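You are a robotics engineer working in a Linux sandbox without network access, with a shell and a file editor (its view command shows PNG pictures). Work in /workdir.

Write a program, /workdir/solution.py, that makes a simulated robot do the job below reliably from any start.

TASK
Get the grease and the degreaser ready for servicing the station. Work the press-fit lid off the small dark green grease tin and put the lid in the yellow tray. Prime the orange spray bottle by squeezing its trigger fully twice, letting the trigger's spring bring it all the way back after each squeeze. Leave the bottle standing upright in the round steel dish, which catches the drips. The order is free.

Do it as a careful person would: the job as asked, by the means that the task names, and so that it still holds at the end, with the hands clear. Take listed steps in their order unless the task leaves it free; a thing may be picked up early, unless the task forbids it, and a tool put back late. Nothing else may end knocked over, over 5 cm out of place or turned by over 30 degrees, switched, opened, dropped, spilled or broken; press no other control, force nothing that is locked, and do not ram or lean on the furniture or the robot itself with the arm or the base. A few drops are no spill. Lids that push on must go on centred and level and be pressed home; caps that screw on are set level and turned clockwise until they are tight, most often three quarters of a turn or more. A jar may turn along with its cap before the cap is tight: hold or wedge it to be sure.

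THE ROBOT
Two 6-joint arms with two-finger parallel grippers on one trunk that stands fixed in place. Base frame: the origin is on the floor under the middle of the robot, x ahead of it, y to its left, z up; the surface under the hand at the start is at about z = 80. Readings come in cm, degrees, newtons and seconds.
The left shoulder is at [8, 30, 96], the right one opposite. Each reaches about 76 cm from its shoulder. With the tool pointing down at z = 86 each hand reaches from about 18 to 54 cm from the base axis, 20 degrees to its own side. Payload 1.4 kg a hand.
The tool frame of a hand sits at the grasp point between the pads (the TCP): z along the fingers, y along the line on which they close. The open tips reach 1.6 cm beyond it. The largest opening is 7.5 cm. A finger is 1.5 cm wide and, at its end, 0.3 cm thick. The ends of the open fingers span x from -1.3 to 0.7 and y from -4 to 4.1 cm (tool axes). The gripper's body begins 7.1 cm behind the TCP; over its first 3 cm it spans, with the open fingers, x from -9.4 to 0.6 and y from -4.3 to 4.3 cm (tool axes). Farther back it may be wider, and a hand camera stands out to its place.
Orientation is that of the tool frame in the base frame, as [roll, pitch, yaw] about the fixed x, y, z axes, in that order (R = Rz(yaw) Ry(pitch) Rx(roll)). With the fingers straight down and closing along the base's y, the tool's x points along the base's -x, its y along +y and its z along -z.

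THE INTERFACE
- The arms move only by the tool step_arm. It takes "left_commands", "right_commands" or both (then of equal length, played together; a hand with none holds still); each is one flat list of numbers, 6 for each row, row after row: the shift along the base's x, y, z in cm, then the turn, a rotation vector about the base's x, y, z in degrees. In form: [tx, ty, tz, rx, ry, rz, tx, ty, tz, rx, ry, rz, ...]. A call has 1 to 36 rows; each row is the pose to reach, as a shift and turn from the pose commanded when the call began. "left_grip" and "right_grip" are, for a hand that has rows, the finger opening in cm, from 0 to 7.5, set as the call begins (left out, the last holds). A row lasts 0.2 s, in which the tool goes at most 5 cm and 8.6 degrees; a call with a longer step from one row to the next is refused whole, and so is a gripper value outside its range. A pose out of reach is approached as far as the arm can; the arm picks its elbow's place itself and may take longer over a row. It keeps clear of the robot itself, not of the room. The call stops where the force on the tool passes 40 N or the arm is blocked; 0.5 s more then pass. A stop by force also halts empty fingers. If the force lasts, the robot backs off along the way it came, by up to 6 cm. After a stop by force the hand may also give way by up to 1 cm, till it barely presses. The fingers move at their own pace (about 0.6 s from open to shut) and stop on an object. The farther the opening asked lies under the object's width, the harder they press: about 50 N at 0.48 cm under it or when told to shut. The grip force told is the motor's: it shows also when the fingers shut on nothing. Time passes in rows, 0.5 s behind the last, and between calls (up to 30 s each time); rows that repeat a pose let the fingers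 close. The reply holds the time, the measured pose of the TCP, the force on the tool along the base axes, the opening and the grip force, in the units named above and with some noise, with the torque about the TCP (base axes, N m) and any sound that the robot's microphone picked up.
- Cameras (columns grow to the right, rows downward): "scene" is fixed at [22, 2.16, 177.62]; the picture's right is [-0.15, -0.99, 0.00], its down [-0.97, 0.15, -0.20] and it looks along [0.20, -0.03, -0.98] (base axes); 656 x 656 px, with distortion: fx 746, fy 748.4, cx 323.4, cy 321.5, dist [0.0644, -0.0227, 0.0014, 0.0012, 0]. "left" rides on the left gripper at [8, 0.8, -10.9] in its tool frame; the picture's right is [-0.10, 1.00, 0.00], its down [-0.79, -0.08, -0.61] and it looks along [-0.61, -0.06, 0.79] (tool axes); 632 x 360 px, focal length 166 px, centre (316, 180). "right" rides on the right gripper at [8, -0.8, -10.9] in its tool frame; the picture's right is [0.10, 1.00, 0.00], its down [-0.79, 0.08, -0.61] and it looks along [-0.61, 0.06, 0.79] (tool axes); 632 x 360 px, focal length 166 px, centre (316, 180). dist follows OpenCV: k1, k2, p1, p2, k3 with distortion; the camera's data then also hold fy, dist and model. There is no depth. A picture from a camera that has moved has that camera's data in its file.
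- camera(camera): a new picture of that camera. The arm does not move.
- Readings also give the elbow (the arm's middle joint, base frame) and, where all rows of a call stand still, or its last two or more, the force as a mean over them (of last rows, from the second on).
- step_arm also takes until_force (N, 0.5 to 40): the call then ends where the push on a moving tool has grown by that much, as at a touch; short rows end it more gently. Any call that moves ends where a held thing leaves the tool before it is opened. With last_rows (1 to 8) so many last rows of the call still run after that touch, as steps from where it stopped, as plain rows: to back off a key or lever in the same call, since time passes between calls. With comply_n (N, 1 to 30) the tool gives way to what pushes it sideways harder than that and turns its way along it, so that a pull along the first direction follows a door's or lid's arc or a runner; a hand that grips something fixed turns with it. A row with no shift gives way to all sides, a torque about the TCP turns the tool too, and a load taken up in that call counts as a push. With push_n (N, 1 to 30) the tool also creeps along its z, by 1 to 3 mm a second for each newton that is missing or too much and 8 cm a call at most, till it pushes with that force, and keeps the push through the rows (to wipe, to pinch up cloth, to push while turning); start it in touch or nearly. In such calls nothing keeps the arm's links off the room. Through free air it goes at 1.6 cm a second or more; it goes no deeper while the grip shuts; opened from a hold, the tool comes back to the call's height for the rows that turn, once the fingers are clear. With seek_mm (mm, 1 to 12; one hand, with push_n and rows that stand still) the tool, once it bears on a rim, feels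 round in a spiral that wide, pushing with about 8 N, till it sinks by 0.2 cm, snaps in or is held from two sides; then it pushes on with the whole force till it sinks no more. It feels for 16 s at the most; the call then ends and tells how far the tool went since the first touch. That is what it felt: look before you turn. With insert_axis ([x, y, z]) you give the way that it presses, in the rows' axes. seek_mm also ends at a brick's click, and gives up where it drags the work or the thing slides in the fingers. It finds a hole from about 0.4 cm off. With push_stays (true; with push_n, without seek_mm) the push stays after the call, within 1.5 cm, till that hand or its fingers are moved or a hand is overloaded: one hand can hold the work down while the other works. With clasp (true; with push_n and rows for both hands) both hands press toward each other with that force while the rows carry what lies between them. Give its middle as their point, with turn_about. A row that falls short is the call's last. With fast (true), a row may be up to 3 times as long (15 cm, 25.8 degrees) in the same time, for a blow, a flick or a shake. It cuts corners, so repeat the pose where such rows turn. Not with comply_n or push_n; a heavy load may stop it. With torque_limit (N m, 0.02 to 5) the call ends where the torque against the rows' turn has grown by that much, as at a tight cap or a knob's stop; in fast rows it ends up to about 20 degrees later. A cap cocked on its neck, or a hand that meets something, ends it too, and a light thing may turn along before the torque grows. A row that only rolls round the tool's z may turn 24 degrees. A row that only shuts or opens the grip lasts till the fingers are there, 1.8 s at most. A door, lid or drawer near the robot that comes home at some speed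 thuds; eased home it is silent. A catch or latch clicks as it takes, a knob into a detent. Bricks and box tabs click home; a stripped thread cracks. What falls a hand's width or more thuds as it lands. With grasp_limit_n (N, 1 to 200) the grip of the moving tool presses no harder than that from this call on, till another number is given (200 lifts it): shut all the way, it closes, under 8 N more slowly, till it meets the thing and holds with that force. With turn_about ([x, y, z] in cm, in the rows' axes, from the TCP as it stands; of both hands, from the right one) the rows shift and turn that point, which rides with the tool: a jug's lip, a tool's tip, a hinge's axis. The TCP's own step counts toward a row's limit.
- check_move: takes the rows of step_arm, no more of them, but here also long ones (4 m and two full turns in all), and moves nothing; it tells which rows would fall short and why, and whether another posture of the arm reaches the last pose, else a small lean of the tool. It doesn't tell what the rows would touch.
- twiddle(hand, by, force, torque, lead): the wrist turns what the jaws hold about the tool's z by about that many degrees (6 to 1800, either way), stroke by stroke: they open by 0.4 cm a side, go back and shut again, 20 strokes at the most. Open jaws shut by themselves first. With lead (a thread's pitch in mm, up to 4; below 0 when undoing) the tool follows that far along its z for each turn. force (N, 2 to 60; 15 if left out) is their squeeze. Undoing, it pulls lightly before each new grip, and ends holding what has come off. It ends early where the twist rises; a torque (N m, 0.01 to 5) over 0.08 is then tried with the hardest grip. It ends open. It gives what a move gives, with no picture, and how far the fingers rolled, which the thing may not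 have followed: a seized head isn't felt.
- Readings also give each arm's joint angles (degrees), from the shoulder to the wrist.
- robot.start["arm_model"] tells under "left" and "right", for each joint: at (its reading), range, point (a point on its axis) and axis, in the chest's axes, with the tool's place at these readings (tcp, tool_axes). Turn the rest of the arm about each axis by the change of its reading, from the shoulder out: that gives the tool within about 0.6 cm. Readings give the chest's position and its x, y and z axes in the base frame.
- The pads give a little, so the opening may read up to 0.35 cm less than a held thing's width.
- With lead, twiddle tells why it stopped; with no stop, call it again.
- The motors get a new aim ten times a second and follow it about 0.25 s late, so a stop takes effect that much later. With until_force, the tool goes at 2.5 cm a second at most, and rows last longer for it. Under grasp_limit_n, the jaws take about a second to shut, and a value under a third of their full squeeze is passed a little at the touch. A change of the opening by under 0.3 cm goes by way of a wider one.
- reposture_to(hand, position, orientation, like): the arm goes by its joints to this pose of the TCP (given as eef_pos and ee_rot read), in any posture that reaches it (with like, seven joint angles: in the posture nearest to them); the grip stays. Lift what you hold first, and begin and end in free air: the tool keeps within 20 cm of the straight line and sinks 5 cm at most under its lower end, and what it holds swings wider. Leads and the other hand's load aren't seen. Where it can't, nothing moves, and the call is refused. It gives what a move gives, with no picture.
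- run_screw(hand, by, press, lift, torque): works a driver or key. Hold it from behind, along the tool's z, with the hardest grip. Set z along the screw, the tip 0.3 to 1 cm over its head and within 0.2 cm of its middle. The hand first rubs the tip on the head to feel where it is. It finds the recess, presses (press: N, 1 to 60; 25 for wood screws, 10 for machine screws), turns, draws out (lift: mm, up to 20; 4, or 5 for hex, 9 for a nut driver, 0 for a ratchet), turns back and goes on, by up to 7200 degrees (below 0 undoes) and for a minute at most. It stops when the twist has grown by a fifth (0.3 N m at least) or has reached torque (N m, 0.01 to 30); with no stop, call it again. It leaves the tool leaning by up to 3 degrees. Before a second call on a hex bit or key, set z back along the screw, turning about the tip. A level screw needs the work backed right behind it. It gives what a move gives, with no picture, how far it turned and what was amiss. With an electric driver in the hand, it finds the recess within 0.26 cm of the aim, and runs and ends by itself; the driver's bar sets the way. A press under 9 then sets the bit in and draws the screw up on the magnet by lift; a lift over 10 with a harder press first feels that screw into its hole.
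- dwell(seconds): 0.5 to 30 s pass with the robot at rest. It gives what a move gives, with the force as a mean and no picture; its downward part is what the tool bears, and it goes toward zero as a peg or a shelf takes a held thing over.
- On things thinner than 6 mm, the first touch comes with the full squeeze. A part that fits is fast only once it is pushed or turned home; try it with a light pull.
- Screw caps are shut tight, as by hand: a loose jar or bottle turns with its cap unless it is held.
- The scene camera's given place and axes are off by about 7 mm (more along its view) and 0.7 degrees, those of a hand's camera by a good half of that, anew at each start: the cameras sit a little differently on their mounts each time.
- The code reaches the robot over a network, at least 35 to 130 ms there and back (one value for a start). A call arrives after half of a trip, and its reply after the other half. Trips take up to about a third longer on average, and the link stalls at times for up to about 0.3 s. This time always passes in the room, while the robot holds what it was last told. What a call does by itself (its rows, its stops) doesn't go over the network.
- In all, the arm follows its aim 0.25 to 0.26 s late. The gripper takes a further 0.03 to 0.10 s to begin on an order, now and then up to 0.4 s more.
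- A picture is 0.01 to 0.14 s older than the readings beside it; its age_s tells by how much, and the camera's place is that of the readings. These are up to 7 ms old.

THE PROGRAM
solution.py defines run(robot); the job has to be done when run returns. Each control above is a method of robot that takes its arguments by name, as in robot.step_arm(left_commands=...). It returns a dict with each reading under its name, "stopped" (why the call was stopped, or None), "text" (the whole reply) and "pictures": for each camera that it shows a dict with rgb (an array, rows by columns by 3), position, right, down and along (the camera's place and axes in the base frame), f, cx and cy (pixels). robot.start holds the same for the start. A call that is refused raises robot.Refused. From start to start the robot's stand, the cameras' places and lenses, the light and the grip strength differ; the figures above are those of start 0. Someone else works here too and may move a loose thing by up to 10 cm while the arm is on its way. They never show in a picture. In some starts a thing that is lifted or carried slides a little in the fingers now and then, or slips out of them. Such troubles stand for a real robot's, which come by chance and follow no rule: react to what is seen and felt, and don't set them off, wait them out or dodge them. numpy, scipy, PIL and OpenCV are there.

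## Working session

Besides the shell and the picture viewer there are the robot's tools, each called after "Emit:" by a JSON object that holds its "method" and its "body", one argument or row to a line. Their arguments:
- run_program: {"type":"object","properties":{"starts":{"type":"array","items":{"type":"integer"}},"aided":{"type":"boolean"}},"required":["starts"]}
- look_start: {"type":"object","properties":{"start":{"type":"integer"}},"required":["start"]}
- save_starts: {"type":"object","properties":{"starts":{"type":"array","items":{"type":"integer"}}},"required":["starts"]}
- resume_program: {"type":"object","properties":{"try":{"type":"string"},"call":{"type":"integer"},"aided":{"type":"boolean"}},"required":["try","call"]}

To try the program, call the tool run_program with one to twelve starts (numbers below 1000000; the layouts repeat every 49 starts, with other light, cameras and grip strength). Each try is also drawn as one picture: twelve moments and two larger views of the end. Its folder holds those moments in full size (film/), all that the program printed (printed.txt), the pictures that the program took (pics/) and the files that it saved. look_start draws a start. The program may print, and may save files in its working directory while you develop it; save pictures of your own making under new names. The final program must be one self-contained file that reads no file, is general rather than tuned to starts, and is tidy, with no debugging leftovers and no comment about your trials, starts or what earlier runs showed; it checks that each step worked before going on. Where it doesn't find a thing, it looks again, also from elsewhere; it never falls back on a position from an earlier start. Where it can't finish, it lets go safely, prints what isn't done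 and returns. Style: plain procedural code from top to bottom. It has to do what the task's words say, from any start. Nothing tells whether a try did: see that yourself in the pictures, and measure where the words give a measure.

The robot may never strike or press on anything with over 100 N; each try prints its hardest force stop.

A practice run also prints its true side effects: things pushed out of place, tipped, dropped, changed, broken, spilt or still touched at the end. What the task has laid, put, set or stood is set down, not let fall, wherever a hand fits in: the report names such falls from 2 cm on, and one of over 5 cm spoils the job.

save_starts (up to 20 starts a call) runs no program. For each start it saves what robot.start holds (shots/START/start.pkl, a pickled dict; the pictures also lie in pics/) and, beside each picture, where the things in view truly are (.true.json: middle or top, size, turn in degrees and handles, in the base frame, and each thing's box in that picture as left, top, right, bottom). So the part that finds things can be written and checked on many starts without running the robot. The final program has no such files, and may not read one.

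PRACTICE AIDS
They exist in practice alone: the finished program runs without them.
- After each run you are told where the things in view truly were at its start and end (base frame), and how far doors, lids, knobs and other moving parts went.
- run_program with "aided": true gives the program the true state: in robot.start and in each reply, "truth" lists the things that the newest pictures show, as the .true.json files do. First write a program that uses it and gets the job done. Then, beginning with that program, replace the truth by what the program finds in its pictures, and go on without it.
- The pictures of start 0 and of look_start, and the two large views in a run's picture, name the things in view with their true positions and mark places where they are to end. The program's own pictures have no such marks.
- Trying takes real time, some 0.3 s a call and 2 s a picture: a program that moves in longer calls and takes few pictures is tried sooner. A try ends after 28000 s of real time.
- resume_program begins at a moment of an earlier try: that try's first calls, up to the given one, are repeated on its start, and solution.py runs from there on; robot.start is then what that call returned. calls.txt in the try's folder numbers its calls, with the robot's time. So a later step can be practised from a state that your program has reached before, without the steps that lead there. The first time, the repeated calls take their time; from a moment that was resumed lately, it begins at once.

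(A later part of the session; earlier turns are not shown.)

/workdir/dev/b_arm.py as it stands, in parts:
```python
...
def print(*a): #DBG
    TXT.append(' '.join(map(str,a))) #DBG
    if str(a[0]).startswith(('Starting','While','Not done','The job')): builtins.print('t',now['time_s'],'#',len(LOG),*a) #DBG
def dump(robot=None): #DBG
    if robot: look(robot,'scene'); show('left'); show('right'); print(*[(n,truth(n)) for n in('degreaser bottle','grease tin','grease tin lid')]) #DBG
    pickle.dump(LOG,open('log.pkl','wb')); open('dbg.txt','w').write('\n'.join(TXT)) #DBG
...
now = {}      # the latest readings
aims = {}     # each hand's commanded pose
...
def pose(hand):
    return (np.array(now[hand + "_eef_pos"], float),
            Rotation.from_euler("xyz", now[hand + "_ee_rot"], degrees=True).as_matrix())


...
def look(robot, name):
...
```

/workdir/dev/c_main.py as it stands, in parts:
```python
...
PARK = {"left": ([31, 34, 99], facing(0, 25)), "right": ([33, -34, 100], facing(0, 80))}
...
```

Emit:
{"method": "run_program", "body": {
  "starts": [132,133,134,135,136,137,138,139,140,141,142,143]
}}

```text
start 132: the program ran to its end; ended at 272 s after 236 calls; force stops 0; side effects: none; picture: runs/049_start132/film.png
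truly, at the start (base frame, cm): grease tin middle [58.2, 9.0, 82.5], turned -90.0 degrees; degreaser bottle trigger middle [55.2, -1.1, 98.0], turned to -0.0 degrees (shut 0.0, open 20.0); degreaser bottle middle [55.2, -4.2, 91.2], turned -90.0 degrees; parts dish top [58.0, -21.0, 81.4], turned -90.0 degrees; reject tray middle [56.0, 23.0, 80.6], turned -90.0 degrees; steel parts dish middle [58.0, -21.0, 82.1], turned -90.0 degrees; grease tin lid middle [58.2, 9.0, 84.8], turned -90.0 degrees; spare end cap middle [76.5, 28.7, 80.7], turned -90.0 degrees; wide-bore cylinder body middle [76.6, 35.5, 81.5], turned 82.0 degrees; spare end cap middle [76.5, 23.7, 80.7], turned -90.0 degrees; wide-bore cylinder body middle [76.4, 40.4, 81.5], turned -136.0 degrees; wide-bore cylinder body middle [76.5, 45.7, 81.5], turned 46.0 degrees; upper coils middle [81.5, 29.9, 81.7], slid to 0.0 (shut 0.0, open 0.8); upper coils middle [81.5, 27.5, 81.7], slid to 0.0 (shut 0.0, open 0.8); coil spring middle [81.5, 29.9, 80.9], turned 153.0 degrees; coil spring middle [81.5, 27.5, 80.9], turned -12.0 degrees
truly, at the end (base frame, cm): grease tin middle [58.4, 9.0, 82.5], turned -89.0 degrees; degreaser bottle trigger middle [58.3, -16.9, 99.4], turned to -0.0 degrees (shut 0.0, open 20.0); degreaser bottle middle [58.2, -20.0, 92.6], turned -92.0 degrees; parts dish top [58.0, -21.0, 81.4], turned -90.0 degrees; reject tray middle [56.0, 23.0, 80.6], turned -90.0 degrees; grease tin lid middle [56.6, 22.9, 80.8], turned -63.0 degrees; steel parts dish middle [58.0, -21.0, 82.1], turned -90.0 degrees
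truly, parts that move: degreaser bottle trigger turns from 0 (shut) to 20 (open) degrees: -0 at the start, -0 to 20 on the way, -0 at the end; upper coils slides from 0 (shut) to 8 (open) mm: 0 at the start, 0 to 0 on the way, 0 at the end; spring feeder slide slides from 0 (shut) to 66 (open) mm: 0 at the start, 0 to 0 on the way, 0 at the end
The job is done.

start 133: the program ran to its end; ended at 273 s after 247 calls; force stops 0; side effects: grease tin tipped; grease tin was pushed out of place; picture: runs/049_start133/film.png
truly, at the start (base frame, cm): grease tin middle [53.2, 14.0, 82.5], turned -90.0 degrees; degreaser bottle trigger middle [50.2, 3.9, 98.0], turned to -0.0 degrees (shut 0.0, open 20.0); degreaser bottle middle [50.2, 0.8, 91.2], turned -90.0 degrees; parts dish top [53.0, -16.0, 81.4], turned -90.0 degrees; reject tray middle [51.0, 28.0, 80.6], turned -90.0 degrees; steel parts dish middle [53.0, -16.0, 82.1], turned -90.0 degrees; grease tin lid middle [53.2, 14.0, 84.8], turned -90.0 degrees; spare end cap middle [71.5, 28.7, 80.7], turned -90.0 degrees; spare end cap middle [71.5, 33.7, 80.7], turned -90.0 degrees; wide-bore cylinder body middle [71.6, 40.5, 81.5], turned 82.0 degrees; wide-bore cylinder body middle [71.4, 45.4, 81.5], turned -136.0 degrees; upper coils middle [76.2, 27.5, 81.7], slid to 0.0 (shut 0.0, open 0.8); coil spring middle [76.2, 27.5, 80.9], turned 76.0 degrees; upper coils middle [76.5, 32.5, 81.7], slid to 0.0 (shut 0.0, open 0.8); upper coils middle [76.7, 30.0, 81.7], slid to 0.0 (shut 0.0, open 0.8); coil spring middle [76.5, 32.5, 80.9], turned -12.0 degrees
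truly, at the end (base frame, cm): grease tin middle [54.6, 19.3, 82.3], turned 64.0 degrees; degreaser bottle trigger middle [52.2, -11.8, 99.4], turned to -0.0 degrees (shut 0.0, open 20.0); degreaser bottle middle [52.5, -14.9, 92.6], turned -83.0 degrees; parts dish top [53.0, -16.0, 81.4], turned -90.0 degrees; reject tray middle [51.0, 28.0, 80.6], turned -90.0 degrees; grease tin lid middle [52.6, 20.3, 82.3], turned 64.0 degrees; steel parts dish middle [53.0, -16.0, 82.1], turned -90.0 degrees; spare end cap middle [71.5, 33.7, 80.7], turned -90.0 degrees; spare end cap middle [71.5, 28.7, 80.7], turned -90.0 degrees
truly, parts that move: degreaser bottle trigger turns from 0 (shut) to 20 (open) degrees: -0 at the start, -0 to 20 on the way, -0 at the end; upper coils slides from 0 (shut) to 8 (open) mm: 0 at the start, 0 to 0 on the way, 0 at the end; spring feeder slide slides from 0 (shut) to 66 (open) mm: 0 at the start, 0 to 0 on the way, 0 at the end
Starting a step anew: the tin slipped out of the left hand
Starting a step anew: the tin was not found
Starting a step anew: the tin was not found
Starting a step anew: the tin was not found
Starting a step anew: the tin was not found
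Starting a step anew: the tin was not found
Starting a step anew: the tin was not found
Starting a step anew: the tin was not found
Starting a step anew: the tin was not found
Starting a step anew: the tin was not found
Not done: take the lid off the tin; put the lid in the tray; leave the tin standing in its place

start 134: the program ran to its end; ended at 221 s after 127 calls; force stops 0; side effects: cleaner tipped; cleaner was dropped, not set down; degreaser bottle was let fall 7 cm into its place; picture: runs/049_start134/film.png
truly, at the start (base frame, cm): grease tin middle [53.2, 9.0, 82.5], turned -90.0 degrees; degreaser bottle trigger middle [50.2, -1.1, 98.0], turned to -0.0 degrees (shut 0.0, open 20.0); degreaser bottle middle [50.2, -4.2, 91.2], turned -90.0 degrees; parts dish top [53.0, -21.0, 81.4], turned -90.0 degrees; reject tray middle [51.0, 23.0, 80.6], turned -90.0 degrees; steel parts dish middle [53.0, -21.0, 82.1], turned -90.0 degrees; grease tin lid middle [53.2, 9.0, 84.8], turned -90.0 degrees; spare end cap middle [71.5, 28.7, 80.7], turned -90.0 degrees; wide-bore cylinder body middle [71.6, 35.5, 81.5], turned 82.0 degrees; spare end cap middle [71.5, 23.7, 80.7], turned -90.0 degrees; wide-bore cylinder body middle [71.4, 40.4, 81.5], turned -136.0 degrees; wide-bore cylinder body middle [71.5, 45.7, 81.5], turned 46.0 degrees; upper coils middle [76.5, 29.9, 81.7], slid to 0.0 (shut 0.0, open 0.8); upper coils middle [76.5, 27.5, 81.7], slid to 0.0 (shut 0.0, open 0.8); coil spring middle [76.5, 29.9, 80.9], turned 153.0 degrees; coil spring middle [76.5, 27.5, 80.9], turned -12.0 degrees
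truly, at the end (base frame, cm): grease tin middle [53.2, 9.0, 82.5], turned -90.0 degrees; degreaser bottle trigger middle [69.5, 2.7, 84.5], turned to -0.0 degrees (shut 0.0, open 20.0); degreaser bottle middle [64.2, -2.4, 83.7], turned -70.0 degrees; parts dish top [53.0, -21.0, 81.4], turned -90.0 degrees; reject tray middle [51.0, 23.0, 80.6], turned -90.0 degrees; steel parts dish middle [53.0, -21.0, 82.1], turned -90.0 degrees; grease tin lid middle [53.2, 9.0, 84.8], turned -90.0 degrees; wide-bore cylinder body middle [71.6, 35.5, 81.5], turned 82.0 degrees; wide-bore cylinder body middle [71.4, 40.4, 81.5], turned -136.0 degrees; spare end cap middle [71.5, 28.7, 80.7], turned -90.0 degrees
truly, parts that move: degreaser bottle trigger turns from 0 (shut) to 20 (open) degrees: -0 at the start, -0 to -0 on the way, -0 at the end; upper coils slides from 0 (shut) to 8 (open) mm: 0 at the start, 0 to 0 on the way, 0 at the end
Starting a step anew: the bottle slipped out of the right hand
Starting a step anew: the bottle was not found
Starting a step anew: the bottle was not found
Starting a step anew: the bottle was not found
Starting a step anew: the bottle was not found
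Starting a step anew: the bottle was not found
Starting a step anew: the bottle was not found
Starting a step anew: the bottle was not found
Starting a step anew: the bottle was not found
Starting a step anew: the bottle was not found
Not done: stand the bottle in the dish; squeeze the trigger twice; take the lid off the tin; put the lid in the tray; leave the tin standing in its place

start 135: the program ran to its end; ended at 246 s after 209 calls; force stops 0; side effects: none; picture: runs/049_start135/film.png
truly, at the start (base frame, cm): grease tin middle [58.2, 9.0, 82.5], turned -90.0 degrees; degreaser bottle trigger middle [55.2, -1.1, 98.0], turned to -0.0 degrees (shut 0.0, open 20.0); degreaser bottle middle [55.2, -4.2, 91.2], turned -90.0 degrees; parts dish top [58.0, -21.0, 81.4], turned -90.0 degrees; reject tray middle [56.0, 23.0, 80.6], turned -90.0 degrees; steel parts dish middle [58.0, -21.0, 82.1], turned -90.0 degrees; grease tin lid middle [58.2, 9.0, 84.8], turned -90.0 degrees; spare end cap middle [76.5, 28.7, 80.7], turned -90.0 degrees; spare end cap middle [76.5, 23.7, 80.7], turned -90.0 degrees; wide-bore cylinder body middle [76.6, 35.5, 81.5], turned 82.0 degrees; wide-bore cylinder body middle [76.4, 40.4, 81.5], turned -136.0 degrees; wide-bore cylinder body middle [76.5, 45.7, 81.5], turned 46.0 degrees; upper coils middle [81.5, 29.9, 81.7], slid to 0.0 (shut 0.0, open 0.8); upper coils middle [81.5, 27.5, 81.7], slid to 0.0 (shut 0.0, open 0.8); coil spring middle [81.5, 29.9, 80.9], turned 153.0 degrees; coil spring middle [81.5, 27.5, 80.9], turned -12.0 degrees
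truly, at the end (base frame, cm): grease tin middle [58.6, 9.0, 82.5], turned -89.0 degrees; degreaser bottle trigger middle [57.5, -15.6, 99.4], turned to -0.0 degrees (shut 0.0, open 20.0); degreaser bottle middle [57.6, -18.7, 92.6], turned -88.0 degrees; grease tin lid middle [56.2, 22.8, 80.8], turned -62.0 degrees; reject tray middle [56.0, 23.0, 80.6], turned -90.0 degrees; steel parts dish middle [58.0, -21.0, 82.1], turned -90.0 degrees
truly, parts that move: degreaser bottle trigger turns from 0 (shut) to 20 (open) degrees: -0 at the start, -0 to 20 on the way, -0 at the end; upper coils slides from 0 (shut) to 8 (open) mm: 0 at the start, 0 to 0 on the way, 0 at the end; spring feeder slide slides from 0 (shut) to 66 (open) mm: 0 at the start, 0 to 0 on the way, 0 at the end
The job is done.

start 136: the program ran to its end; ended at 272 s after 236 calls; force stops 0; side effects: none; picture: runs/049_start136/film.png
truly, at the start (base frame, cm): grease tin middle [53.2, 14.0, 82.5], turned -90.0 degrees; degreaser bottle trigger middle [50.2, 3.9, 98.0], turned to -0.0 degrees (shut 0.0, open 20.0); degreaser bottle middle [50.2, 0.8, 91.2], turned -90.0 degrees; parts dish top [53.0, -16.0, 81.4], turned -90.0 degrees; reject tray middle [51.0, 28.0, 80.6], turned -90.0 degrees; steel parts dish middle [53.0, -16.0, 82.1], turned -90.0 degrees; grease tin lid middle [53.2, 14.0, 84.8], turned -90.0 degrees; spare end cap middle [71.5, 28.7, 80.7], turned -90.0 degrees; spare end cap middle [71.5, 33.7, 80.7], turned -90.0 degrees; wide-bore cylinder body middle [71.6, 40.5, 81.5], turned 82.0 degrees; wide-bore cylinder body middle [71.4, 45.4, 81.5], turned -136.0 degrees; upper coils middle [76.2, 27.5, 81.7], slid to 0.0 (shut 0.0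, open 0.8); coil spring middle [76.2, 27.5, 80.9], turned 76.0 degrees; upper coils middle [76.5, 32.5, 81.7], slid to 0.0 (shut 0.0, open 0.8); upper coils middle [76.7, 30.0, 81.7], slid to 0.0 (shut 0.0, open 0.8); coil spring middle [76.5, 32.5, 80.9], turned -12.0 degrees
truly, at the end (base frame, cm): grease tin middle [53.3, 14.0, 82.5], turned -89.0 degrees; degreaser bottle trigger middle [52.3, -12.4, 99.4], turned to -0.0 degrees (shut 0.0, open 20.0); degreaser bottle middle [52.5, -15.4, 92.6], turned -87.0 degrees; grease tin lid middle [51.1, 27.9, 80.8], turned -60.0 degrees; reject tray middle [51.0, 28.0, 80.6], turned -90.0 degrees; steel parts dish middle [53.0, -16.0, 82.1], turned -90.0 degrees; spare end cap middle [71.5, 33.7, 80.7], turned -90.0 degrees
truly, parts that move: degreaser bottle trigger turns from 0 (shut) to 20 (open) degrees: -0 at the start, -0 to 20 on the way, -0 at the end; upper coils slides from 0 (shut) to 8 (open) mm: 0 at the start, 0 to 0 on the way, 0 at the end; spring feeder slide slides from 0 (shut) to 66 (open) mm: 0 at the start, 0 to 0 on the way, 0 at the end
The job is done.

start 137: the program ran to its end; ended at 265 s after 240 calls; force stops 0; side effects: none; picture: runs/049_start137/film.png
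truly, at the start (base frame, cm): grease tin middle [53.2, 9.0, 82.5], turned -90.0 degrees; degreaser bottle trigger middle [50.2, -1.1, 98.0], turned to -0.0 degrees (shut 0.0, open 20.0); degreaser bottle middle [50.2, -4.2, 91.2], turned -90.0 degrees; parts dish top [53.0, -21.0, 81.4], turned -90.0 degrees; reject tray middle [51.0, 23.0, 80.6], turned -90.0 degrees; steel parts dish middle [53.0, -21.0, 82.1], turned -90.0 degrees; grease tin lid middle [53.2, 9.0, 84.8], turned -90.0 degrees; spare end cap middle [71.5, 28.7, 80.7], turned -90.0 degrees; wide-bore cylinder body middle [71.6, 35.5, 81.5], turned 82.0 degrees; spare end cap middle [71.5, 23.7, 80.7], turned -90.0 degrees; wide-bore cylinder body middle [71.4, 40.4, 81.5], turned -136.0 degrees; wide-bore cylinder body middle [71.5, 45.7, 81.5], turned 46.0 degrees; upper coils middle [76.5, 29.9, 81.7], slid to 0.0 (shut 0.0, open 0.8); upper coils middle [76.5, 27.5, 81.7], slid to 0.0 (shut 0.0, open 0.8); coil spring middle [76.5, 29.9, 80.9], turned 153.0 degrees; coil spring middle [76.5, 27.5, 80.9], turned -12.0 degrees
truly, at the end (base frame, cm): grease tin middle [53.2, 8.9, 82.5], turned -91.0 degrees; degreaser bottle trigger middle [52.7, -16.9, 99.4], turned to -0.0 degrees (shut 0.0, open 20.0); degreaser bottle middle [52.7, -20.0, 92.6], turned -89.0 degrees; reject tray middle [51.0, 23.0, 80.6], turned -90.0 degrees; grease tin lid middle [52.3, 22.7, 80.8], turned -62.0 degrees; steel parts dish middle [53.0, -21.0, 82.1], turned -90.0 degrees; wide-bore cylinder body middle [71.6, 35.5, 81.5], turned 82.0 degrees; wide-bore cylinder body middle [71.4, 40.4, 81.5], turned -136.0 degrees; spare end cap middle [71.5, 28.7, 80.7], turned -90.0 degrees
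truly, parts that move: degreaser bottle trigger turns from 0 (shut) to 20 (open) degrees: -0 at the start, -0 to 20 on the way, -0 at the end; upper coils slides from 0 (shut) to 8 (open) mm: 0 at the start, 0 to 0 on the way, 0 at the end; spring feeder slide slides from 0 (shut) to 66 (open) mm: 0 at the start, 0 to 0 on the way, 0 at the end
The job is done.

start 138: the program ran to its end; ended at 261 s after 225 calls; force stops 0; side effects: none; picture: runs/049_start138/film.png
truly, at the start (base frame, cm): grease tin middle [58.2, 9.0, 82.5], turned -90.0 degrees; degreaser bottle trigger middle [55.2, -1.1, 98.0], turned to -0.0 degrees (shut 0.0, open 20.0); degreaser bottle middle [55.2, -4.2, 91.2], turned -90.0 degrees; parts dish top [58.0, -21.0, 81.4], turned -90.0 degrees; reject tray middle [56.0, 23.0, 80.6], turned -90.0 degrees; steel parts dish middle [58.0, -21.0, 82.1], turned -90.0 degrees; grease tin lid middle [58.2, 9.0, 84.8], turned -90.0 degrees; spare end cap middle [76.5, 28.7, 80.7], turned -90.0 degrees; wide-bore cylinder body middle [76.6, 35.5, 81.5], turned 82.0 degrees; spare end cap middle [76.5, 23.7, 80.7], turned -90.0 degrees; wide-bore cylinder body middle [76.4, 40.4, 81.5], turned -136.0 degrees; wide-bore cylinder body middle [76.5, 45.7, 81.5], turned 46.0 degrees; upper coils middle [81.5, 29.9, 81.7], slid to 0.0 (shut 0.0, open 0.8); upper coils middle [81.5, 27.5, 81.7], slid to 0.0 (shut 0.0, open 0.8); coil spring middle [81.5, 29.9, 80.9], turned 153.0 degrees; coil spring middle [81.5, 27.5, 80.9], turned -12.0 degrees
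truly, at the end (base frame, cm): grease tin middle [58.4, 8.8, 82.5], turned -91.0 degrees; degreaser bottle trigger middle [57.9, -16.9, 99.4], turned to -0.0 degrees (shut 0.0, open 20.0); degreaser bottle middle [58.0, -20.0, 92.6], turned -87.0 degrees; parts dish top [58.0, -21.0, 81.4], turned -90.0 degrees; grease tin lid middle [56.2, 23.4, 80.8], turned -62.0 degrees; reject tray middle [56.0, 23.0, 80.6], turned -90.0 degrees; steel parts dish middle [58.0, -21.0, 82.1], turned -90.0 degrees
truly, parts that move: degreaser bottle trigger turns from 0 (shut) to 20 (open) degrees: -0 at the start, -0 to 20 on the way, -0 at the end; upper coils slides from 0 (shut) to 8 (open) mm: 0 at the start, 0 to 0 on the way, 0 at the end; spring feeder slide slides from 0 (shut) to 66 (open) mm: 0 at the start, 0 to 0 on the way, 0 at the end
The job is done.

start 139: the program ran to its end; ended at 240 s after 213 calls; force stops 0; side effects: none; picture: runs/049_start139/film.png
truly, at the start (base frame, cm): grease tin middle [53.2, 14.0, 82.5], turned -90.0 degrees; degreaser bottle trigger middle [50.2, 3.9, 98.0], turned to -0.0 degrees (shut 0.0, open 20.0); degreaser bottle middle [50.2, 0.8, 91.2], turned -90.0 degrees; parts dish top [53.0, -16.0, 81.4], turned -90.0 degrees; reject tray middle [51.0, 28.0, 80.6], turned -90.0 degrees; steel parts dish middle [53.0, -16.0, 82.1], turned -90.0 degrees; grease tin lid middle [53.2, 14.0, 84.8], turned -90.0 degrees; spare end cap middle [71.5, 28.7, 80.7], turned -90.0 degrees; spare end cap middle [71.5, 33.7, 80.7], turned -90.0 degrees; wide-bore cylinder body middle [71.6, 40.5, 81.5], turned 82.0 degrees; wide-bore cylinder body middle [71.4, 45.4, 81.5], turned -136.0 degrees; upper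 coils middle [76.2, 27.5, 81.7], slid to 0.0 (shut 0.0, open 0.8); coil spring middle [76.2, 27.5, 80.9], turned 76.0 degrees; upper coils middle [76.5, 32.5, 81.7], slid to 0.0 (shut 0.0, open 0.8); upper coils middle [76.7, 30.0, 81.7], slid to 0.0 (shut 0.0, open 0.8); coil spring middle [76.5, 32.5, 80.9], turned -12.0 degrees
truly, at the end (base frame, cm): grease tin middle [53.3, 14.2, 82.5], turned -88.0 degrees; degreaser bottle trigger middle [53.2, -12.8, 99.4], turned to -0.0 degrees (shut 0.0, open 20.0); degreaser bottle middle [53.3, -15.9, 92.6], turned -88.0 degrees; grease tin lid middle [50.5, 28.1, 80.8], turned -60.0 degrees; reject tray middle [51.0, 28.0, 80.6], turned -90.0 degrees; steel parts dish middle [53.0, -16.0, 82.1], turned -90.0 degrees; spare end cap middle [71.5, 33.7, 80.7], turned -90.0 degrees; wide-bore cylinder body middle [71.6, 40.5, 81.5], turned 82.0 degrees
truly, parts that move: degreaser bottle trigger turns from 0 (shut) to 20 (open) degrees: -0 at the start, -0 to 20 on the way, -0 at the end; upper coils slides from 0 (shut) to 8 (open) mm: 0 at the start, 0 to 0 on the way, 0 at the end; spring feeder slide slides from 0 (shut) to 66 (open) mm: 0 at the start, 0 to 0 on the way, 0 at the end
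The job is done.

start 140: the program ran to its end; ended at 249 s after 228 calls; force stops 0; side effects: none; picture: runs/049_start140/film.png
truly, at the start (base frame, cm): grease tin middle [53.2, 9.0, 82.5], turned -90.0 degrees; degreaser bottle trigger middle [50.2, -1.1, 98.0], turned to -0.0 degrees (shut 0.0, open 20.0); degreaser bottle middle [50.2, -4.2, 91.2], turned -90.0 degrees; parts dish top [53.0, -21.0, 81.4], turned -90.0 degrees; reject tray middle [51.0, 23.0, 80.6], turned -90.0 degrees; steel parts dish middle [53.0, -21.0, 82.1], turned -90.0 degrees; grease tin lid middle [53.2, 9.0, 84.8], turned -90.0 degrees; spare end cap middle [71.5, 28.7, 80.7], turned -90.0 degrees; wide-bore cylinder body middle [71.6, 35.5, 81.5], turned 82.0 degrees; spare end cap middle [71.5, 23.7, 80.7], turned -90.0 degrees; wide-bore cylinder body middle [71.4, 40.4, 81.5], turned -136.0 degrees; wide-bore cylinder body middle [71.5, 45.7, 81.5], turned 46.0 degrees; upper coils middle [76.5, 29.9, 81.7], slid to 0.0 (shut 0.0, open 0.8); upper coils middle [76.5, 27.5, 81.7], slid to 0.0 (shut 0.0, open 0.8); coil spring middle [76.5, 29.9, 80.9], turned 153.0 degrees; coil spring middle [76.5, 27.5, 80.9], turned -12.0 degrees
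truly, at the end (base frame, cm): grease tin middle [53.3, 9.0, 82.5], turned -91.0 degrees; degreaser bottle trigger middle [52.7, -16.5, 99.4], turned to -0.0 degrees (shut 0.0, open 20.0); degreaser bottle middle [52.8, -19.5, 92.6], turned -88.0 degrees; grease tin lid middle [51.3, 23.5, 80.8], turned -63.0 degrees; reject tray middle [51.1, 23.7, 80.6], turned -90.0 degrees; steel parts dish middle [53.0, -21.0, 82.1], turned -90.0 degrees; wide-bore cylinder body middle [71.6, 35.5, 81.5], turned 82.0 degrees; wide-bore cylinder body middle [71.4, 40.4, 81.5], turned -136.0 degrees; spare end cap middle [71.5, 28.7, 80.7], turned -90.0 degrees
truly, parts that move: degreaser bottle trigger turns from 0 (shut) to 20 (open) degrees: -0 at the start, -0 to 20 on the way, -0 at the end; upper coils slides from 0 (shut) to 8 (open) mm: 0 at the start, 0 to 0 on the way, 0 at the end; spring feeder slide slides from 0 (shut) to 66 (open) mm: 0 at the start, 0 to 0 on the way, 0 at the end
The job is done.

start 141: the program ran to its end; ended at 237 s after 215 calls; force stops 0; side effects: none; picture: runs/049_start141/film.png
truly, at the start (base frame, cm): grease tin middle [53.2, 9.0, 82.5], turned -90.0 degrees; degreaser bottle trigger middle [50.2, -1.1, 98.0], turned to -0.0 degrees (shut 0.0, open 20.0); degreaser bottle middle [50.2, -4.2, 91.2], turned -90.0 degrees; parts dish top [53.0, -21.0, 81.4], turned -90.0 degrees; reject tray middle [51.0, 23.0, 80.6], turned -90.0 degrees; steel parts dish middle [53.0, -21.0, 82.1], turned -90.0 degrees; grease tin lid middle [53.2, 9.0, 84.8], turned -90.0 degrees; spare end cap middle [71.5, 28.7, 80.7], turned -90.0 degrees; wide-bore cylinder body middle [71.6, 35.5, 81.5], turned 82.0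 degrees; spare end cap middle [71.5, 23.7, 80.7], turned -90.0 degrees; wide-bore cylinder body middle [71.4, 40.4, 81.5], turned -136.0 degrees; wide-bore cylinder body middle [71.5, 45.7, 81.5], turned 46.0 degrees; upper coils middle [76.5, 29.9, 81.7], slid to 0.0 (shut 0.0, open 0.8); upper coils middle [76.5, 27.5, 81.7], slid to 0.0 (shut 0.0, open 0.8); coil spring middle [76.5, 29.9, 80.9], turned 153.0 degrees; coil spring middle [76.5, 27.5, 80.9], turned -12.0 degrees
truly, at the end (base frame, cm): grease tin middle [53.4, 9.1, 82.5], turned -91.0 degrees; degreaser bottle trigger middle [52.9, -16.9, 99.4], turned to -0.0 degrees (shut 0.0, open 20.0); degreaser bottle middle [53.1, -20.0, 92.6], turned -85.0 degrees; grease tin lid middle [51.6, 23.0, 80.8], turned -63.0 degrees; reject tray middle [51.0, 23.0, 80.6], turned -90.0 degrees; steel parts dish middle [53.0, -21.0, 82.1], turned -90.0 degrees; wide-bore cylinder body middle [71.6, 35.5, 81.5], turned 82.0 degrees; wide-bore cylinder body middle [71.4, 40.4, 81.5], turned -136.0 degrees; spare end cap middle [71.5, 28.7, 80.7], turned -90.0 degrees
truly, parts that move: degreaser bottle trigger turns from 0 (shut) to 20 (open) degrees: -0 at the start, -0 to 20 on the way, -0 at the end; upper coils slides from 0 (shut) to 8 (open) mm: 0 at the start, 0 to 0 on the way, 0 at the end; spring feeder slide slides from 0 (shut) to 66 (open) mm: 0 at the start, 0 to 0 on the way, 0 at the end
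The job is done.

start 142: the program ran to its end; ended at 262 s after 233 calls; force stops 0; side effects: none; picture: runs/049_start142/film.png
truly, at the start (base frame, cm): grease tin middle [53.2, 9.0, 82.5], turned -90.0 degrees; degreaser bottle trigger middle [50.2, -1.1, 98.0], turned to -0.0 degrees (shut 0.0, open 20.0); degreaser bottle middle [50.2, -4.2, 91.2], turned -90.0 degrees; parts dish top [53.0, -21.0, 81.4], turned -90.0 degrees; reject tray middle [51.0, 23.0, 80.6], turned -90.0 degrees; steel parts dish middle [53.0, -21.0, 82.1], turned -90.0 degrees; grease tin lid middle [53.2, 9.0, 84.8], turned -90.0 degrees; spare end cap middle [71.5, 28.7, 80.7], turned -90.0 degrees; wide-bore cylinder body middle [71.6, 35.5, 81.5], turned 82.0 degrees; spare end cap middle [71.5, 23.7, 80.7], turned -90.0 degrees; wide-bore cylinder body middle [71.4, 40.4, 81.5], turned -136.0 degrees; wide-bore cylinder body middle [71.5, 45.7, 81.5], turned 46.0 degrees; upper coils middle [76.5, 29.9, 81.7], slid to 0.0 (shut 0.0, open 0.8); upper coils middle [76.5, 27.5, 81.7], slid to 0.0 (shut 0.0, open 0.8); coil spring middle [76.5, 29.9, 80.9], turned 153.0 degrees; coil spring middle [76.5, 27.5, 80.9], turned -12.0 degrees
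truly, at the end (base frame, cm): grease tin middle [53.2, 9.1, 82.5], turned -91.0 degrees; degreaser bottle trigger middle [52.5, -15.8, 99.4], turned to -0.0 degrees (shut 0.0, open 20.0); degreaser bottle middle [52.5, -18.9, 92.6], turned -91.0 degrees; reject tray middle [51.1, 23.6, 80.6], turned -90.0 degrees; grease tin lid middle [52.1, 23.3, 80.8], turned -63.0 degrees; steel parts dish middle [53.0, -21.0, 82.1], turned -90.0 degrees; wide-bore cylinder body middle [71.6, 35.5, 81.5], turned 82.0 degrees; wide-bore cylinder body middle [71.4, 40.4, 81.5], turned -136.0 degrees; spare end cap middle [71.5, 28.7, 80.7], turned -90.0 degrees
truly, parts that move: degreaser bottle trigger turns from 0 (shut) to 20 (open) degrees: -0 at the start, -0 to 20 on the way, -0 at the end; upper coils slides from 0 (shut) to 8 (open) mm: 0 at the start, 0 to 0 on the way, 0 at the end; spring feeder slide slides from 0 (shut) to 66 (open) mm: 0 at the start, 0 to 0 on the way, 0 at the end
The job is done.

start 143: the program ran to its end; ended at 249 s after 227 calls; force stops 0; side effects: none; picture: runs/049_start143/film.png
truly, at the start (base frame, cm): grease tin middle [53.2, 9.0, 82.5], turned -90.0 degrees; degreaser bottle trigger middle [50.2, -1.1, 98.0], turned to -0.0 degrees (shut 0.0, open 20.0); degreaser bottle middle [50.2, -4.2, 91.2], turned -90.0 degrees; parts dish top [53.0, -21.0, 81.4], turned -90.0 degrees; reject tray middle [51.0, 23.0, 80.6], turned -90.0 degrees; steel parts dish middle [53.0, -21.0, 82.1], turned -90.0 degrees; grease tin lid middle [53.2, 9.0, 84.8], turned -90.0 degrees; spare end cap middle [71.5, 28.7, 80.7], turned -90.0 degrees; wide-bore cylinder body middle [71.6, 35.5, 81.5], turned 82.0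 degrees; spare end cap middle [71.5, 23.7, 80.7], turned -90.0 degrees; wide-bore cylinder body middle [71.4, 40.4, 81.5], turned -136.0 degrees; wide-bore cylinder body middle [71.5, 45.7, 81.5], turned 46.0 degrees; upper coils middle [76.5, 29.9, 81.7], slid to 0.0 (shut 0.0, open 0.8); upper coils middle [76.5, 27.5, 81.7], slid to 0.0 (shut 0.0, open 0.8); coil spring middle [76.5, 29.9, 80.9], turned 153.0 degrees; coil spring middle [76.5, 27.5, 80.9], turned -12.0 degrees
truly, at the end (base frame, cm): grease tin middle [53.4, 9.2, 82.5], turned -90.0 degrees; degreaser bottle trigger middle [53.4, -16.8, 99.4], turned to -0.0 degrees (shut 0.0, open 20.0); degreaser bottle middle [53.2, -19.8, 92.6], turned -93.0 degrees; steel parts dish middle [53.0, -21.0, 82.1], turned -90.0 degrees; grease tin lid middle [51.4, 23.3, 80.8], turned -61.0 degrees; reject tray middle [51.1, 23.5, 80.6], turned -89.0 degrees; wide-bore cylinder body middle [71.6, 35.5, 81.5], turned 82.0 degrees; wide-bore cylinder body middle [71.4, 40.4, 81.5], turned -136.0 degrees
truly, parts that move: degreaser bottle trigger turns from 0 (shut) to 20 (open) degrees: -0 at the start, -0 to 20 on the way, -0 at the end; upper coils slides from 0 (shut) to 8 (open) mm: 0 at the start, 0 to 0 on the way, 0 at the end; spring feeder slide slides from 0 (shut) to 66 (open) mm: 0 at the start, 0 to 0 on the way, 0 at the end
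The job is done.
```

View /workdir/runs/049_start133/film.png

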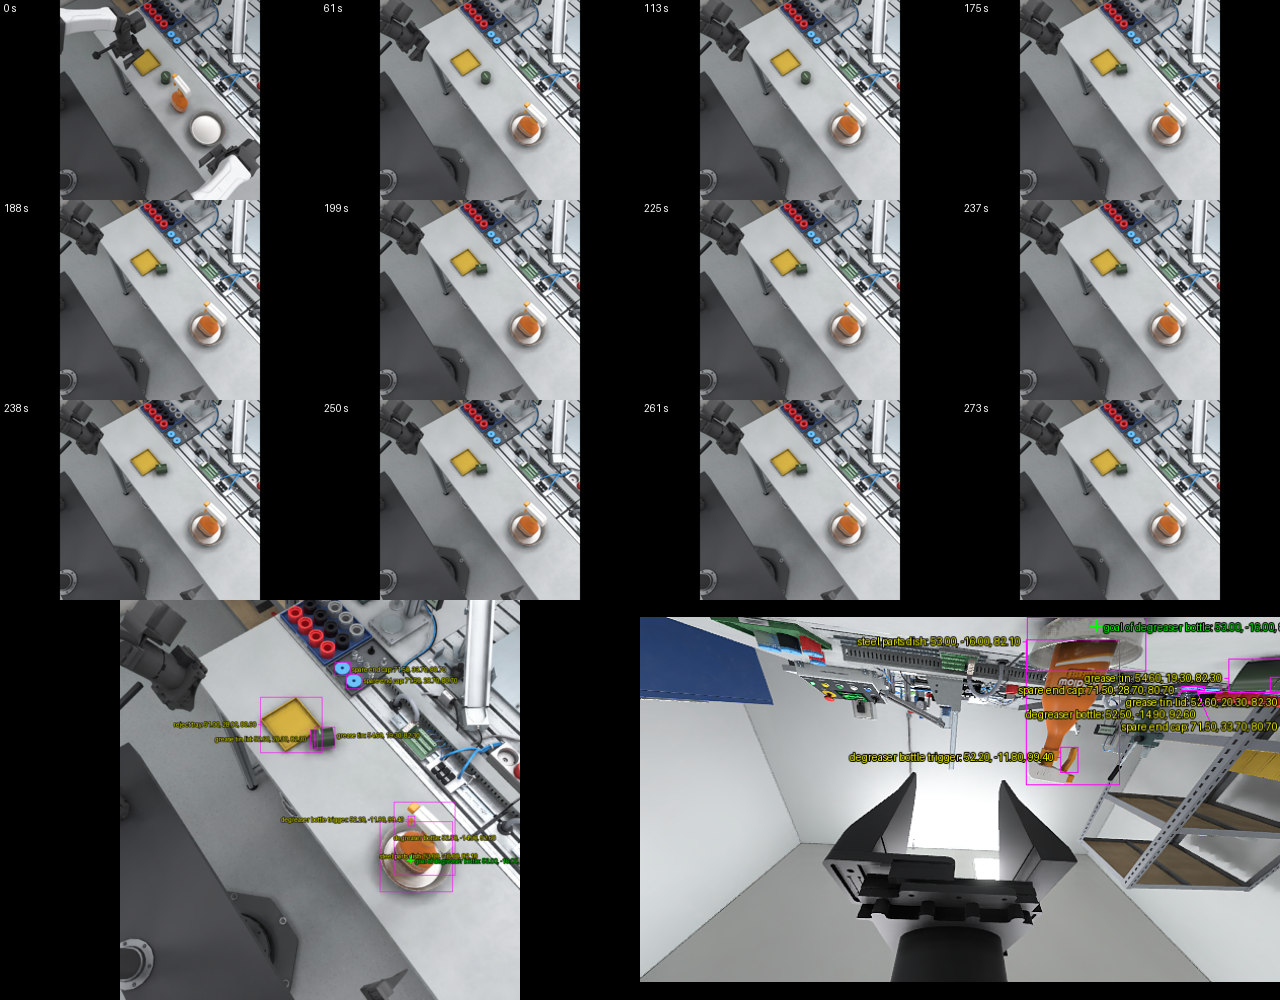

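View /workdir/runs/049_start134/film.png

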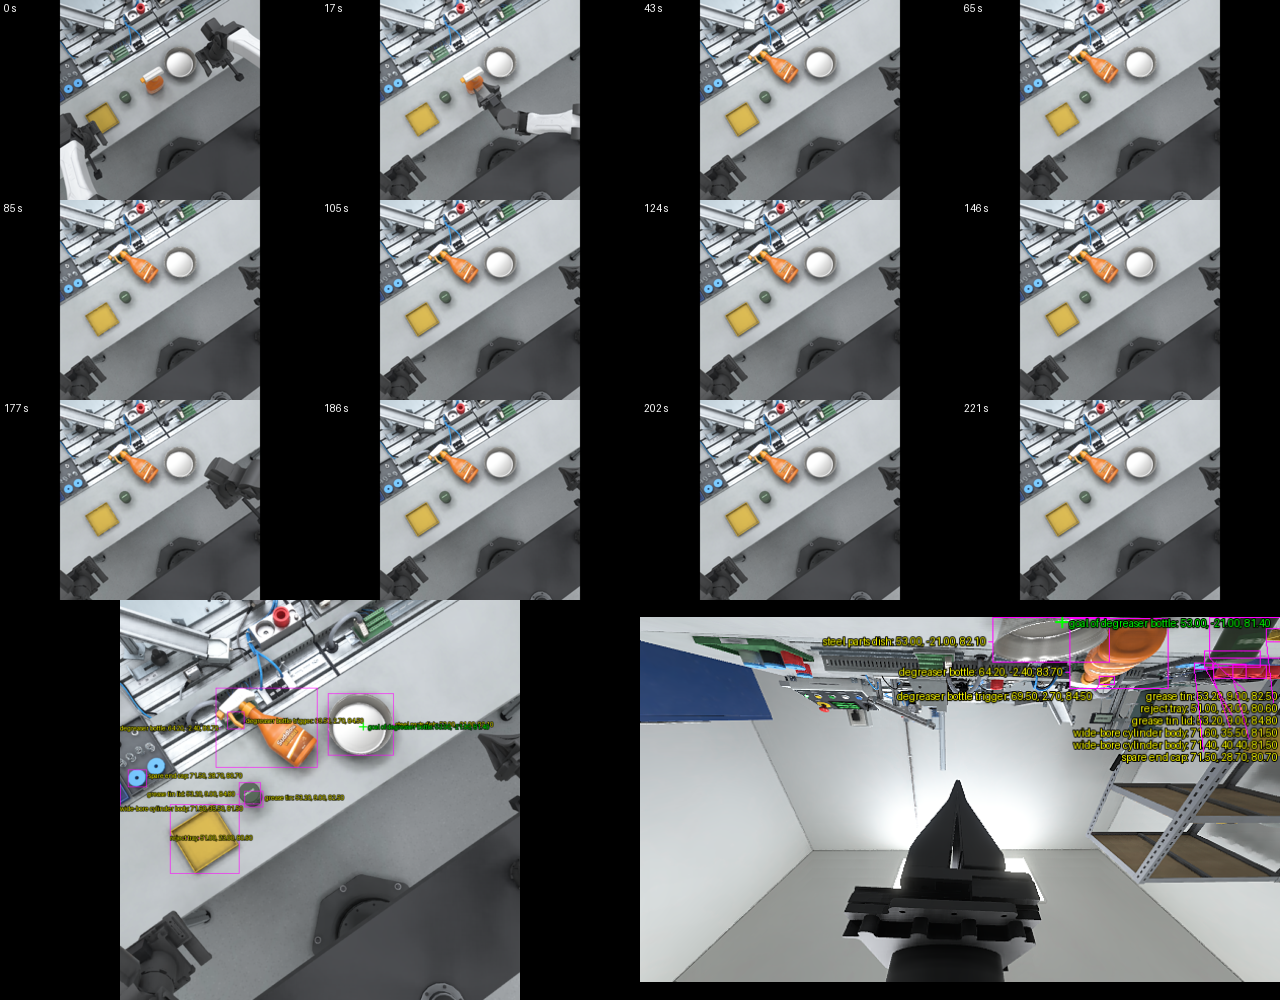

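```bash
cd /workdir; ls runs/049_start134 runs/049_start134/pics | head -40; cut -c1-200 runs/049_start134/calls.txt | sed -n 18,42p; grep -l "slipped" runs/*/printed.txt | while read f; do echo $f; grep slipped $f | cut -c1-150; done
```

```text
runs/049_start134:
calls.txt
film
film.png
pics
printed.txt
solution.py

runs/049_start134/pics:
000_left.json
000_left.png
000_right.json
000_right.png
000_scene.json
000_scene.png
001_left.json
001_left.png
002_right.json
002_right.png
007_scene.json
007_scene.png
008_scene.json
008_scene.png
011_scene.json
011_scene.png
012_right.json
012_right.png
016_right.json
016_right.png
019_right.json
019_right.png
022_right.json
022_right.png
028_right.json
028_right.png
031_right.json
031_right.png
045_scene.json
045_scene.png
046_scene.json
18 21.6 s step_arm
19 21.7 s camera
20 23.2 s step_arm
21 24.0 s step_arm
22 24.9 s step_arm
23 25.7 s step_arm
24 25.8 s camera
25 28.6 s step_arm
26 28.6 s camera
27 30.3 s step_arm
28 31.5 s step_arm
29 34.1 s step_arm
30 34.9 s step_arm
31 35.6 s step_arm
32 36.4 s step_arm
33 37.2 s step_arm
34 38.0 s step_arm
35 39.1 s step_arm
36 40.5 s step_arm
37 42.7 s step_arm
38 42.8 s camera
39 43.2 s camera
40 47.5 s camera
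41 53.0 s step_arm
42 53.0 s camera
runs/024_start11/printed.txt
t 42.0 # 10 While letting go: the bottle slipped out of the right hand
runs/043_start116/printed.txt
t 271.1 # 71 Starting a step anew: the tin slipped out of the left hand
runs/045_start0/printed.txt
t 109.5 # 37 Starting a step anew: the lid slipped out of the left hand
runs/045_start1/printed.txt
t 128.2 # 41 Starting a step anew: the lid slipped out of the left hand
runs/045_start2/printed.txt
t 126.9 # 43 Starting a step anew: the lid slipped out of the left hand
runs/045_start3/printed.txt
t 122.0 # 39 Starting a step anew: the lid slipped out of the left hand
runs/045_start5/printed.txt
t 133.1 # 42 Starting a step anew: the lid slipped out of the left hand
runs/045_start6/printed.txt
t 113.7 # 36 Starting a step anew: the lid slipped out of the left hand
runs/046_start0/printed.txt
t 128.0 # 38 Starting a step anew: the lid slipped out of the left hand
runs/046_start3/printed.txt
t 143.1 # 41 Starting a step anew: the lid slipped out of the left hand
runs/046_start5/printed.txt
t 126.3 # 36 Starting a step anew: the lid slipped out of the left hand
runs/046_start6/printed.txt
t 146.8 # 40 Starting a step anew: the lid slipped out of the left hand
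runs/046_start7/printed.txt
t 132.6 # 38 Starting a step anew: the lid slipped out of the left hand
runs/046_start8/printed.txt
t 133.5 # 38 Starting a step anew: the lid slipped out of the left hand
runs/049_start133/printed.txt
Starting a step anew: the tin slipped out of the left hand
runs/049_start134/printed.txt
Starting a step anew: the bottle slipped out of the right hand
```

```bash
cd /workdir/dev; cat a_vision.py b_arm.py c_main.py > ../solution.py; cat >> ../solution.py <<'E'
def attempt(robot, step):
    for _ in range(5):
        try:
            if step(robot): return True
        except Trouble as why:
            print("Starting", why); print(now['text']); look(robot,'left'); look(robot,'right'); dump(robot); return False
STEPS=STEPS[:3]
_run=run
def run(robot):
    now.update(robot.start)
    aims.update({hand: pose(hand) for hand in PARK})
    for s in [get_ready]+[x[1] for x in STEPS]:
        if not attempt(robot,s): break
    dump()
E
cat drop_test.sh; cat short.sh
```

```text
# drop_test.sh FRACTION : practice build that skips the trigger and lets the lid go on its way to the tray, to test the pick-up
cat a_vision.py b_arm.py c_main.py > ../solution.py
cat >> ../solution.py <<F
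STEPS=STEPS[:1]+STEPS[2:]
_lay=lay_lid_down
def lay_lid_down(robot, needed=True):
    if 'dropped' not in known:
        known['dropped']=1
        tray,rot=known['tray']; here,tool=pose('left')
        f=[0.35,0.6,1.0,0.5][int(robot.start['left_eef_pos'][0]*100)%4]
        print('drop at',f)
        move(robot,'left',here+f*(tray+10*UP-here),turn(f*spin_between(tool,facing(bearing("left", tray),35)))@tool,pace=2)
        grip(robot,'left',5.5); grip(robot,'left',0,rest=4)
    _lay(robot,needed)
F
# short.sh run : compact view of dbg.txt
sed -E 's/ \[\[[^]]*\], -0.0\]$//; s/stopped in row.*the commanded pose.*/STOP/; s/ q \[/ q[/; s/  +/ /g' /workdir/runs/$1*/dbg.txt | grep -v "^mv" | cut -c1-${2:-190}
```

Emit:
{"method": "run_program", "body": {
  "starts": [133,134]
}}

```text
start 133: the program ran to its end; ended at 247 s after 218 calls; force stops 0; side effects: none; picture: runs/050_start133/film.png
truly, at the start (base frame, cm): grease tin middle [53.2, 14.0, 82.5], turned -90.0 degrees; degreaser bottle trigger middle [50.2, 3.9, 98.0], turned to -0.0 degrees (shut 0.0, open 20.0); degreaser bottle middle [50.2, 0.8, 91.2], turned -90.0 degrees; parts dish top [53.0, -16.0, 81.4], turned -90.0 degrees; reject tray middle [51.0, 28.0, 80.6], turned -90.0 degrees; steel parts dish middle [53.0, -16.0, 82.1], turned -90.0 degrees; grease tin lid middle [53.2, 14.0, 84.8], turned -90.0 degrees; spare end cap middle [71.5, 28.7, 80.7], turned -90.0 degrees; spare end cap middle [71.5, 33.7, 80.7], turned -90.0 degrees; wide-bore cylinder body middle [71.6, 40.5, 81.5], turned 82.0 degrees; wide-bore cylinder body middle [71.4, 45.4, 81.5], turned -136.0 degrees; upper coils middle [76.2, 27.5, 81.7], slid to 0.0 (shut 0.0, open 0.8); coil spring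 middle [76.2, 27.5, 80.9], turned 76.0 degrees; upper coils middle [76.5, 32.5, 81.7], slid to 0.0 (shut 0.0, open 0.8); upper coils middle [76.7, 30.0, 81.7], slid to 0.0 (shut 0.0, open 0.8); coil spring middle [76.5, 32.5, 80.9], turned -12.0 degrees
truly, at the end (base frame, cm): grease tin middle [53.0, 13.9, 82.5], turned -90.0 degrees; degreaser bottle trigger middle [52.8, -11.4, 99.4], turned to -0.0 degrees (shut 0.0, open 20.0); degreaser bottle middle [52.7, -14.5, 92.6], turned -93.0 degrees; parts dish top [53.0, -16.0, 81.4], turned -90.0 degrees; grease tin lid middle [50.9, 28.6, 80.8], turned -60.0 degrees; reject tray middle [51.0, 28.0, 80.6], turned -90.0 degrees; steel parts dish middle [53.0, -16.0, 82.1], turned -90.0 degrees; spare end cap middle [71.5, 33.7, 80.7], turned -90.0 degrees; spare end cap middle [71.5, 28.7, 80.7], turned -90.0 degrees; wide-bore cylinder body middle [71.6, 40.5, 81.5], turned 82.0 degrees
truly, parts that move: degreaser bottle trigger turns from 0 (shut) to 20 (open) degrees: -0 at the start, -0 to 20 on the way, -0 at the end; upper coils slides from 0 (shut) to 8 (open) mm: 0 at the start, 0 to 0 on the way, 0 at the end; spring feeder slide slides from 0 (shut) to 66 (open) mm: 0 at the start, 0 to 0 on the way, 0 at the end

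start 134: the program ran to its end; ended at 239 s after 220 calls; force stops 0; side effects: none; picture: runs/050_start134/film.png
truly, at the start (base frame, cm): grease tin middle [53.2, 9.0, 82.5], turned -90.0 degrees; degreaser bottle trigger middle [50.2, -1.1, 98.0], turned to -0.0 degrees (shut 0.0, open 20.0); degreaser bottle middle [50.2, -4.2, 91.2], turned -90.0 degrees; parts dish top [53.0, -21.0, 81.4], turned -90.0 degrees; reject tray middle [51.0, 23.0, 80.6], turned -90.0 degrees; steel parts dish middle [53.0, -21.0, 82.1], turned -90.0 degrees; grease tin lid middle [53.2, 9.0, 84.8], turned -90.0 degrees; spare end cap middle [71.5, 28.7, 80.7], turned -90.0 degrees; wide-bore cylinder body middle [71.6, 35.5, 81.5], turned 82.0 degrees; spare end cap middle [71.5, 23.7, 80.7], turned -90.0 degrees; wide-bore cylinder body middle [71.4, 40.4, 81.5], turned -136.0 degrees; wide-bore cylinder body middle [71.5, 45.7, 81.5], turned 46.0 degrees; upper coils middle [76.5, 29.9, 81.7], slid to 0.0 (shut 0.0, open 0.8); upper coils middle [76.5, 27.5, 81.7], slid to 0.0 (shut 0.0, open 0.8); coil spring middle [76.5, 29.9, 80.9], turned 153.0 degrees; coil spring middle [76.5, 27.5, 80.9], turned -12.0 degrees
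truly, at the end (base frame, cm): grease tin middle [53.1, 9.0, 82.5], turned -90.0 degrees; degreaser bottle trigger middle [52.0, -16.2, 99.4], turned to -0.0 degrees (shut 0.0, open 20.0); degreaser bottle middle [52.1, -19.3, 92.6], turned -87.0 degrees; grease tin lid middle [51.2, 23.0, 80.8], turned -61.0 degrees; reject tray middle [51.0, 23.0, 80.6], turned -90.0 degrees; steel parts dish middle [53.0, -21.0, 82.1], turned -90.0 degrees; wide-bore cylinder body middle [71.6, 35.5, 81.5], turned 82.0 degrees; wide-bore cylinder body middle [71.4, 40.4, 81.5], turned -136.0 degrees; spare end cap middle [71.5, 28.7, 80.7], turned -90.0 degrees
truly, parts that move: degreaser bottle trigger turns from 0 (shut) to 20 (open) degrees: -0 at the start, -0 to 20 on the way, -0 at the end; upper coils slides from 0 (shut) to 8 (open) mm: 0 at the start, 0 to 0 on the way, 0 at the end; spring feeder slide slides from 0 (shut) to 66 (open) mm: 0 at the start, 0 to 0 on the way, 0 at the end
```

```bash
cd /workdir; awk '$2>112 && $2<178' runs/049_start133/calls.txt | tr '\n' ';' | sed 's/ s step_arm/m/g; s/ s camera/C/g'; echo; ls runs/049_start133/pics | grep png | tr '\n' ' '; echo; head -30 runs/049_start134/calls.txt | tr '\n' ';'; cat > solution.py <<'E'
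def run(robot):
    print(robot.start['text'])
    for c in ('scene','left','right'): robot.camera(camera=c)
E
```

```text
89 113.0m;90 113.1C;91 113.3C;92 113.6C;93 114.0C;94 116.1m;95 118.5m;96 118.6C;97 120.9m;98 121.8m;99 122.6m;100 123.4m;101 123.5C;102 125.3m;103 126.1m;104 127.0m;105 127.8m;106 127.9C;107 129.2m;108 130.0m;109 130.8m;110 131.0C;111 132.7m;112 133.7m;113 134.6m;114 135.5m;115 135.6C;116 139.2m;117 139.4C;118 141.2m;119 142.0m;120 145.0m;121 145.9m;122 146.9m;123 147.7m;124 148.5m;125 149.3m;126 150.2m;127 151.5m;128 153.6m;129 154.4m;130 155.3m;131 156.1m;132 157.1m;133 157.9m;134 158.8m;135 160.0m;136 161.1m;137 163.1m;138 163.2C;139 163.4C;140 163.6C;141 163.9C;142 164.1C;143 166.0m;144 166.1C;145 167.9m;146 170.8m;147 170.9C;148 171.7m;149 174.6m;150 174.7C;151 174.9C;152 175.2C;153 175.5C;154 175.7C;155 177.5m;156 177.7C;
000_left.png 000_right.png 000_scene.png 001_left.png 002_right.png 007_scene.png 008_scene.png 011_scene.png 012_right.png 016_right.png 019_right.png 021_right.png 024_right.png 026_right.png 031_right.png 032_scene.png 034_right.png 035_scene.png 038_right.png 040_right.png 042_right.png 045_right.png 047_right.png 058_scene.png 059_scene.png 060_scene.png 061_scene.png 064_scene.png 065_right.png 071_right.png 074_right.png 077_right.png 079_right.png 088_right.png 096_right.png 107_scene.png 108_scene.png 109_scene.png 110_scene.png 113_left.png 119_left.png 125_left.png 129_left.png 135_left.png 137_left.png 161_scene.png 162_scene.png 163_scene.png 164_scene.png 165_scene.png 167_left.png 170_right.png 174_scene.png 175_scene.png 176_scene.png 177_scene.png 178_scene.png 180_left.png 183_right.png 187_scene.png 188_scene.png 189_scene.png 190_scene.png 191_scene.png 193_left.png 196_right.png 200_scene.png 201_scene.png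 202_scene.png 203_scene.png 204_scene.png 206_left.png 209_right.png 212_scene.png 213_scene.png 214_scene.png 215_scene.png 216_scene.png 217_scene.png 218_scene.png 220_left.png 223_right.png 226_scene.png 227_scene.png 228_scene.png 229_scene.png 230_scene.png 232_left.png 235_right.png 238_scene.png 239_scene.png 240_scene.png 241_scene.png 242_scene.png 244_left.png 247_right.png 250_scene.png 251_scene.png 252_scene.png 253_scene.png 254_scene.png 256_left.png 259_right.png 262_scene.png 263_scene.png 264_scene.png 265_scene.png 266_scene.png 268_left.png 271_right.png 
1 0.1 s camera;2 0.3 s camera;3 2.1 s step_arm;4 3.5 s step_arm;5 6.1 s step_arm;6 6.2 s camera;7 6.5 s camera;8 11.6 s step_arm;9 11.6 s camera;10 14.4 s camera;11 16.7 s step_arm;12 17.5 s step_arm;13 17.5 s camera;14 18.6 s step_arm;15 19.4 s step_arm;16 19.5 s camera;17 20.8 s step_arm;18 21.6 s step_arm;19 21.7 s camera;20 23.2 s step_arm;21 24.0 s step_arm;22 24.9 s step_arm;23 25.7 s step_arm;24 25.8 s camera;25 28.6 s step_arm;26 28.6 s camera;27 30.3 s step_arm;28 31.5 s step_arm;29 34.1 s step_arm;30 34.9 s step_arm;
```

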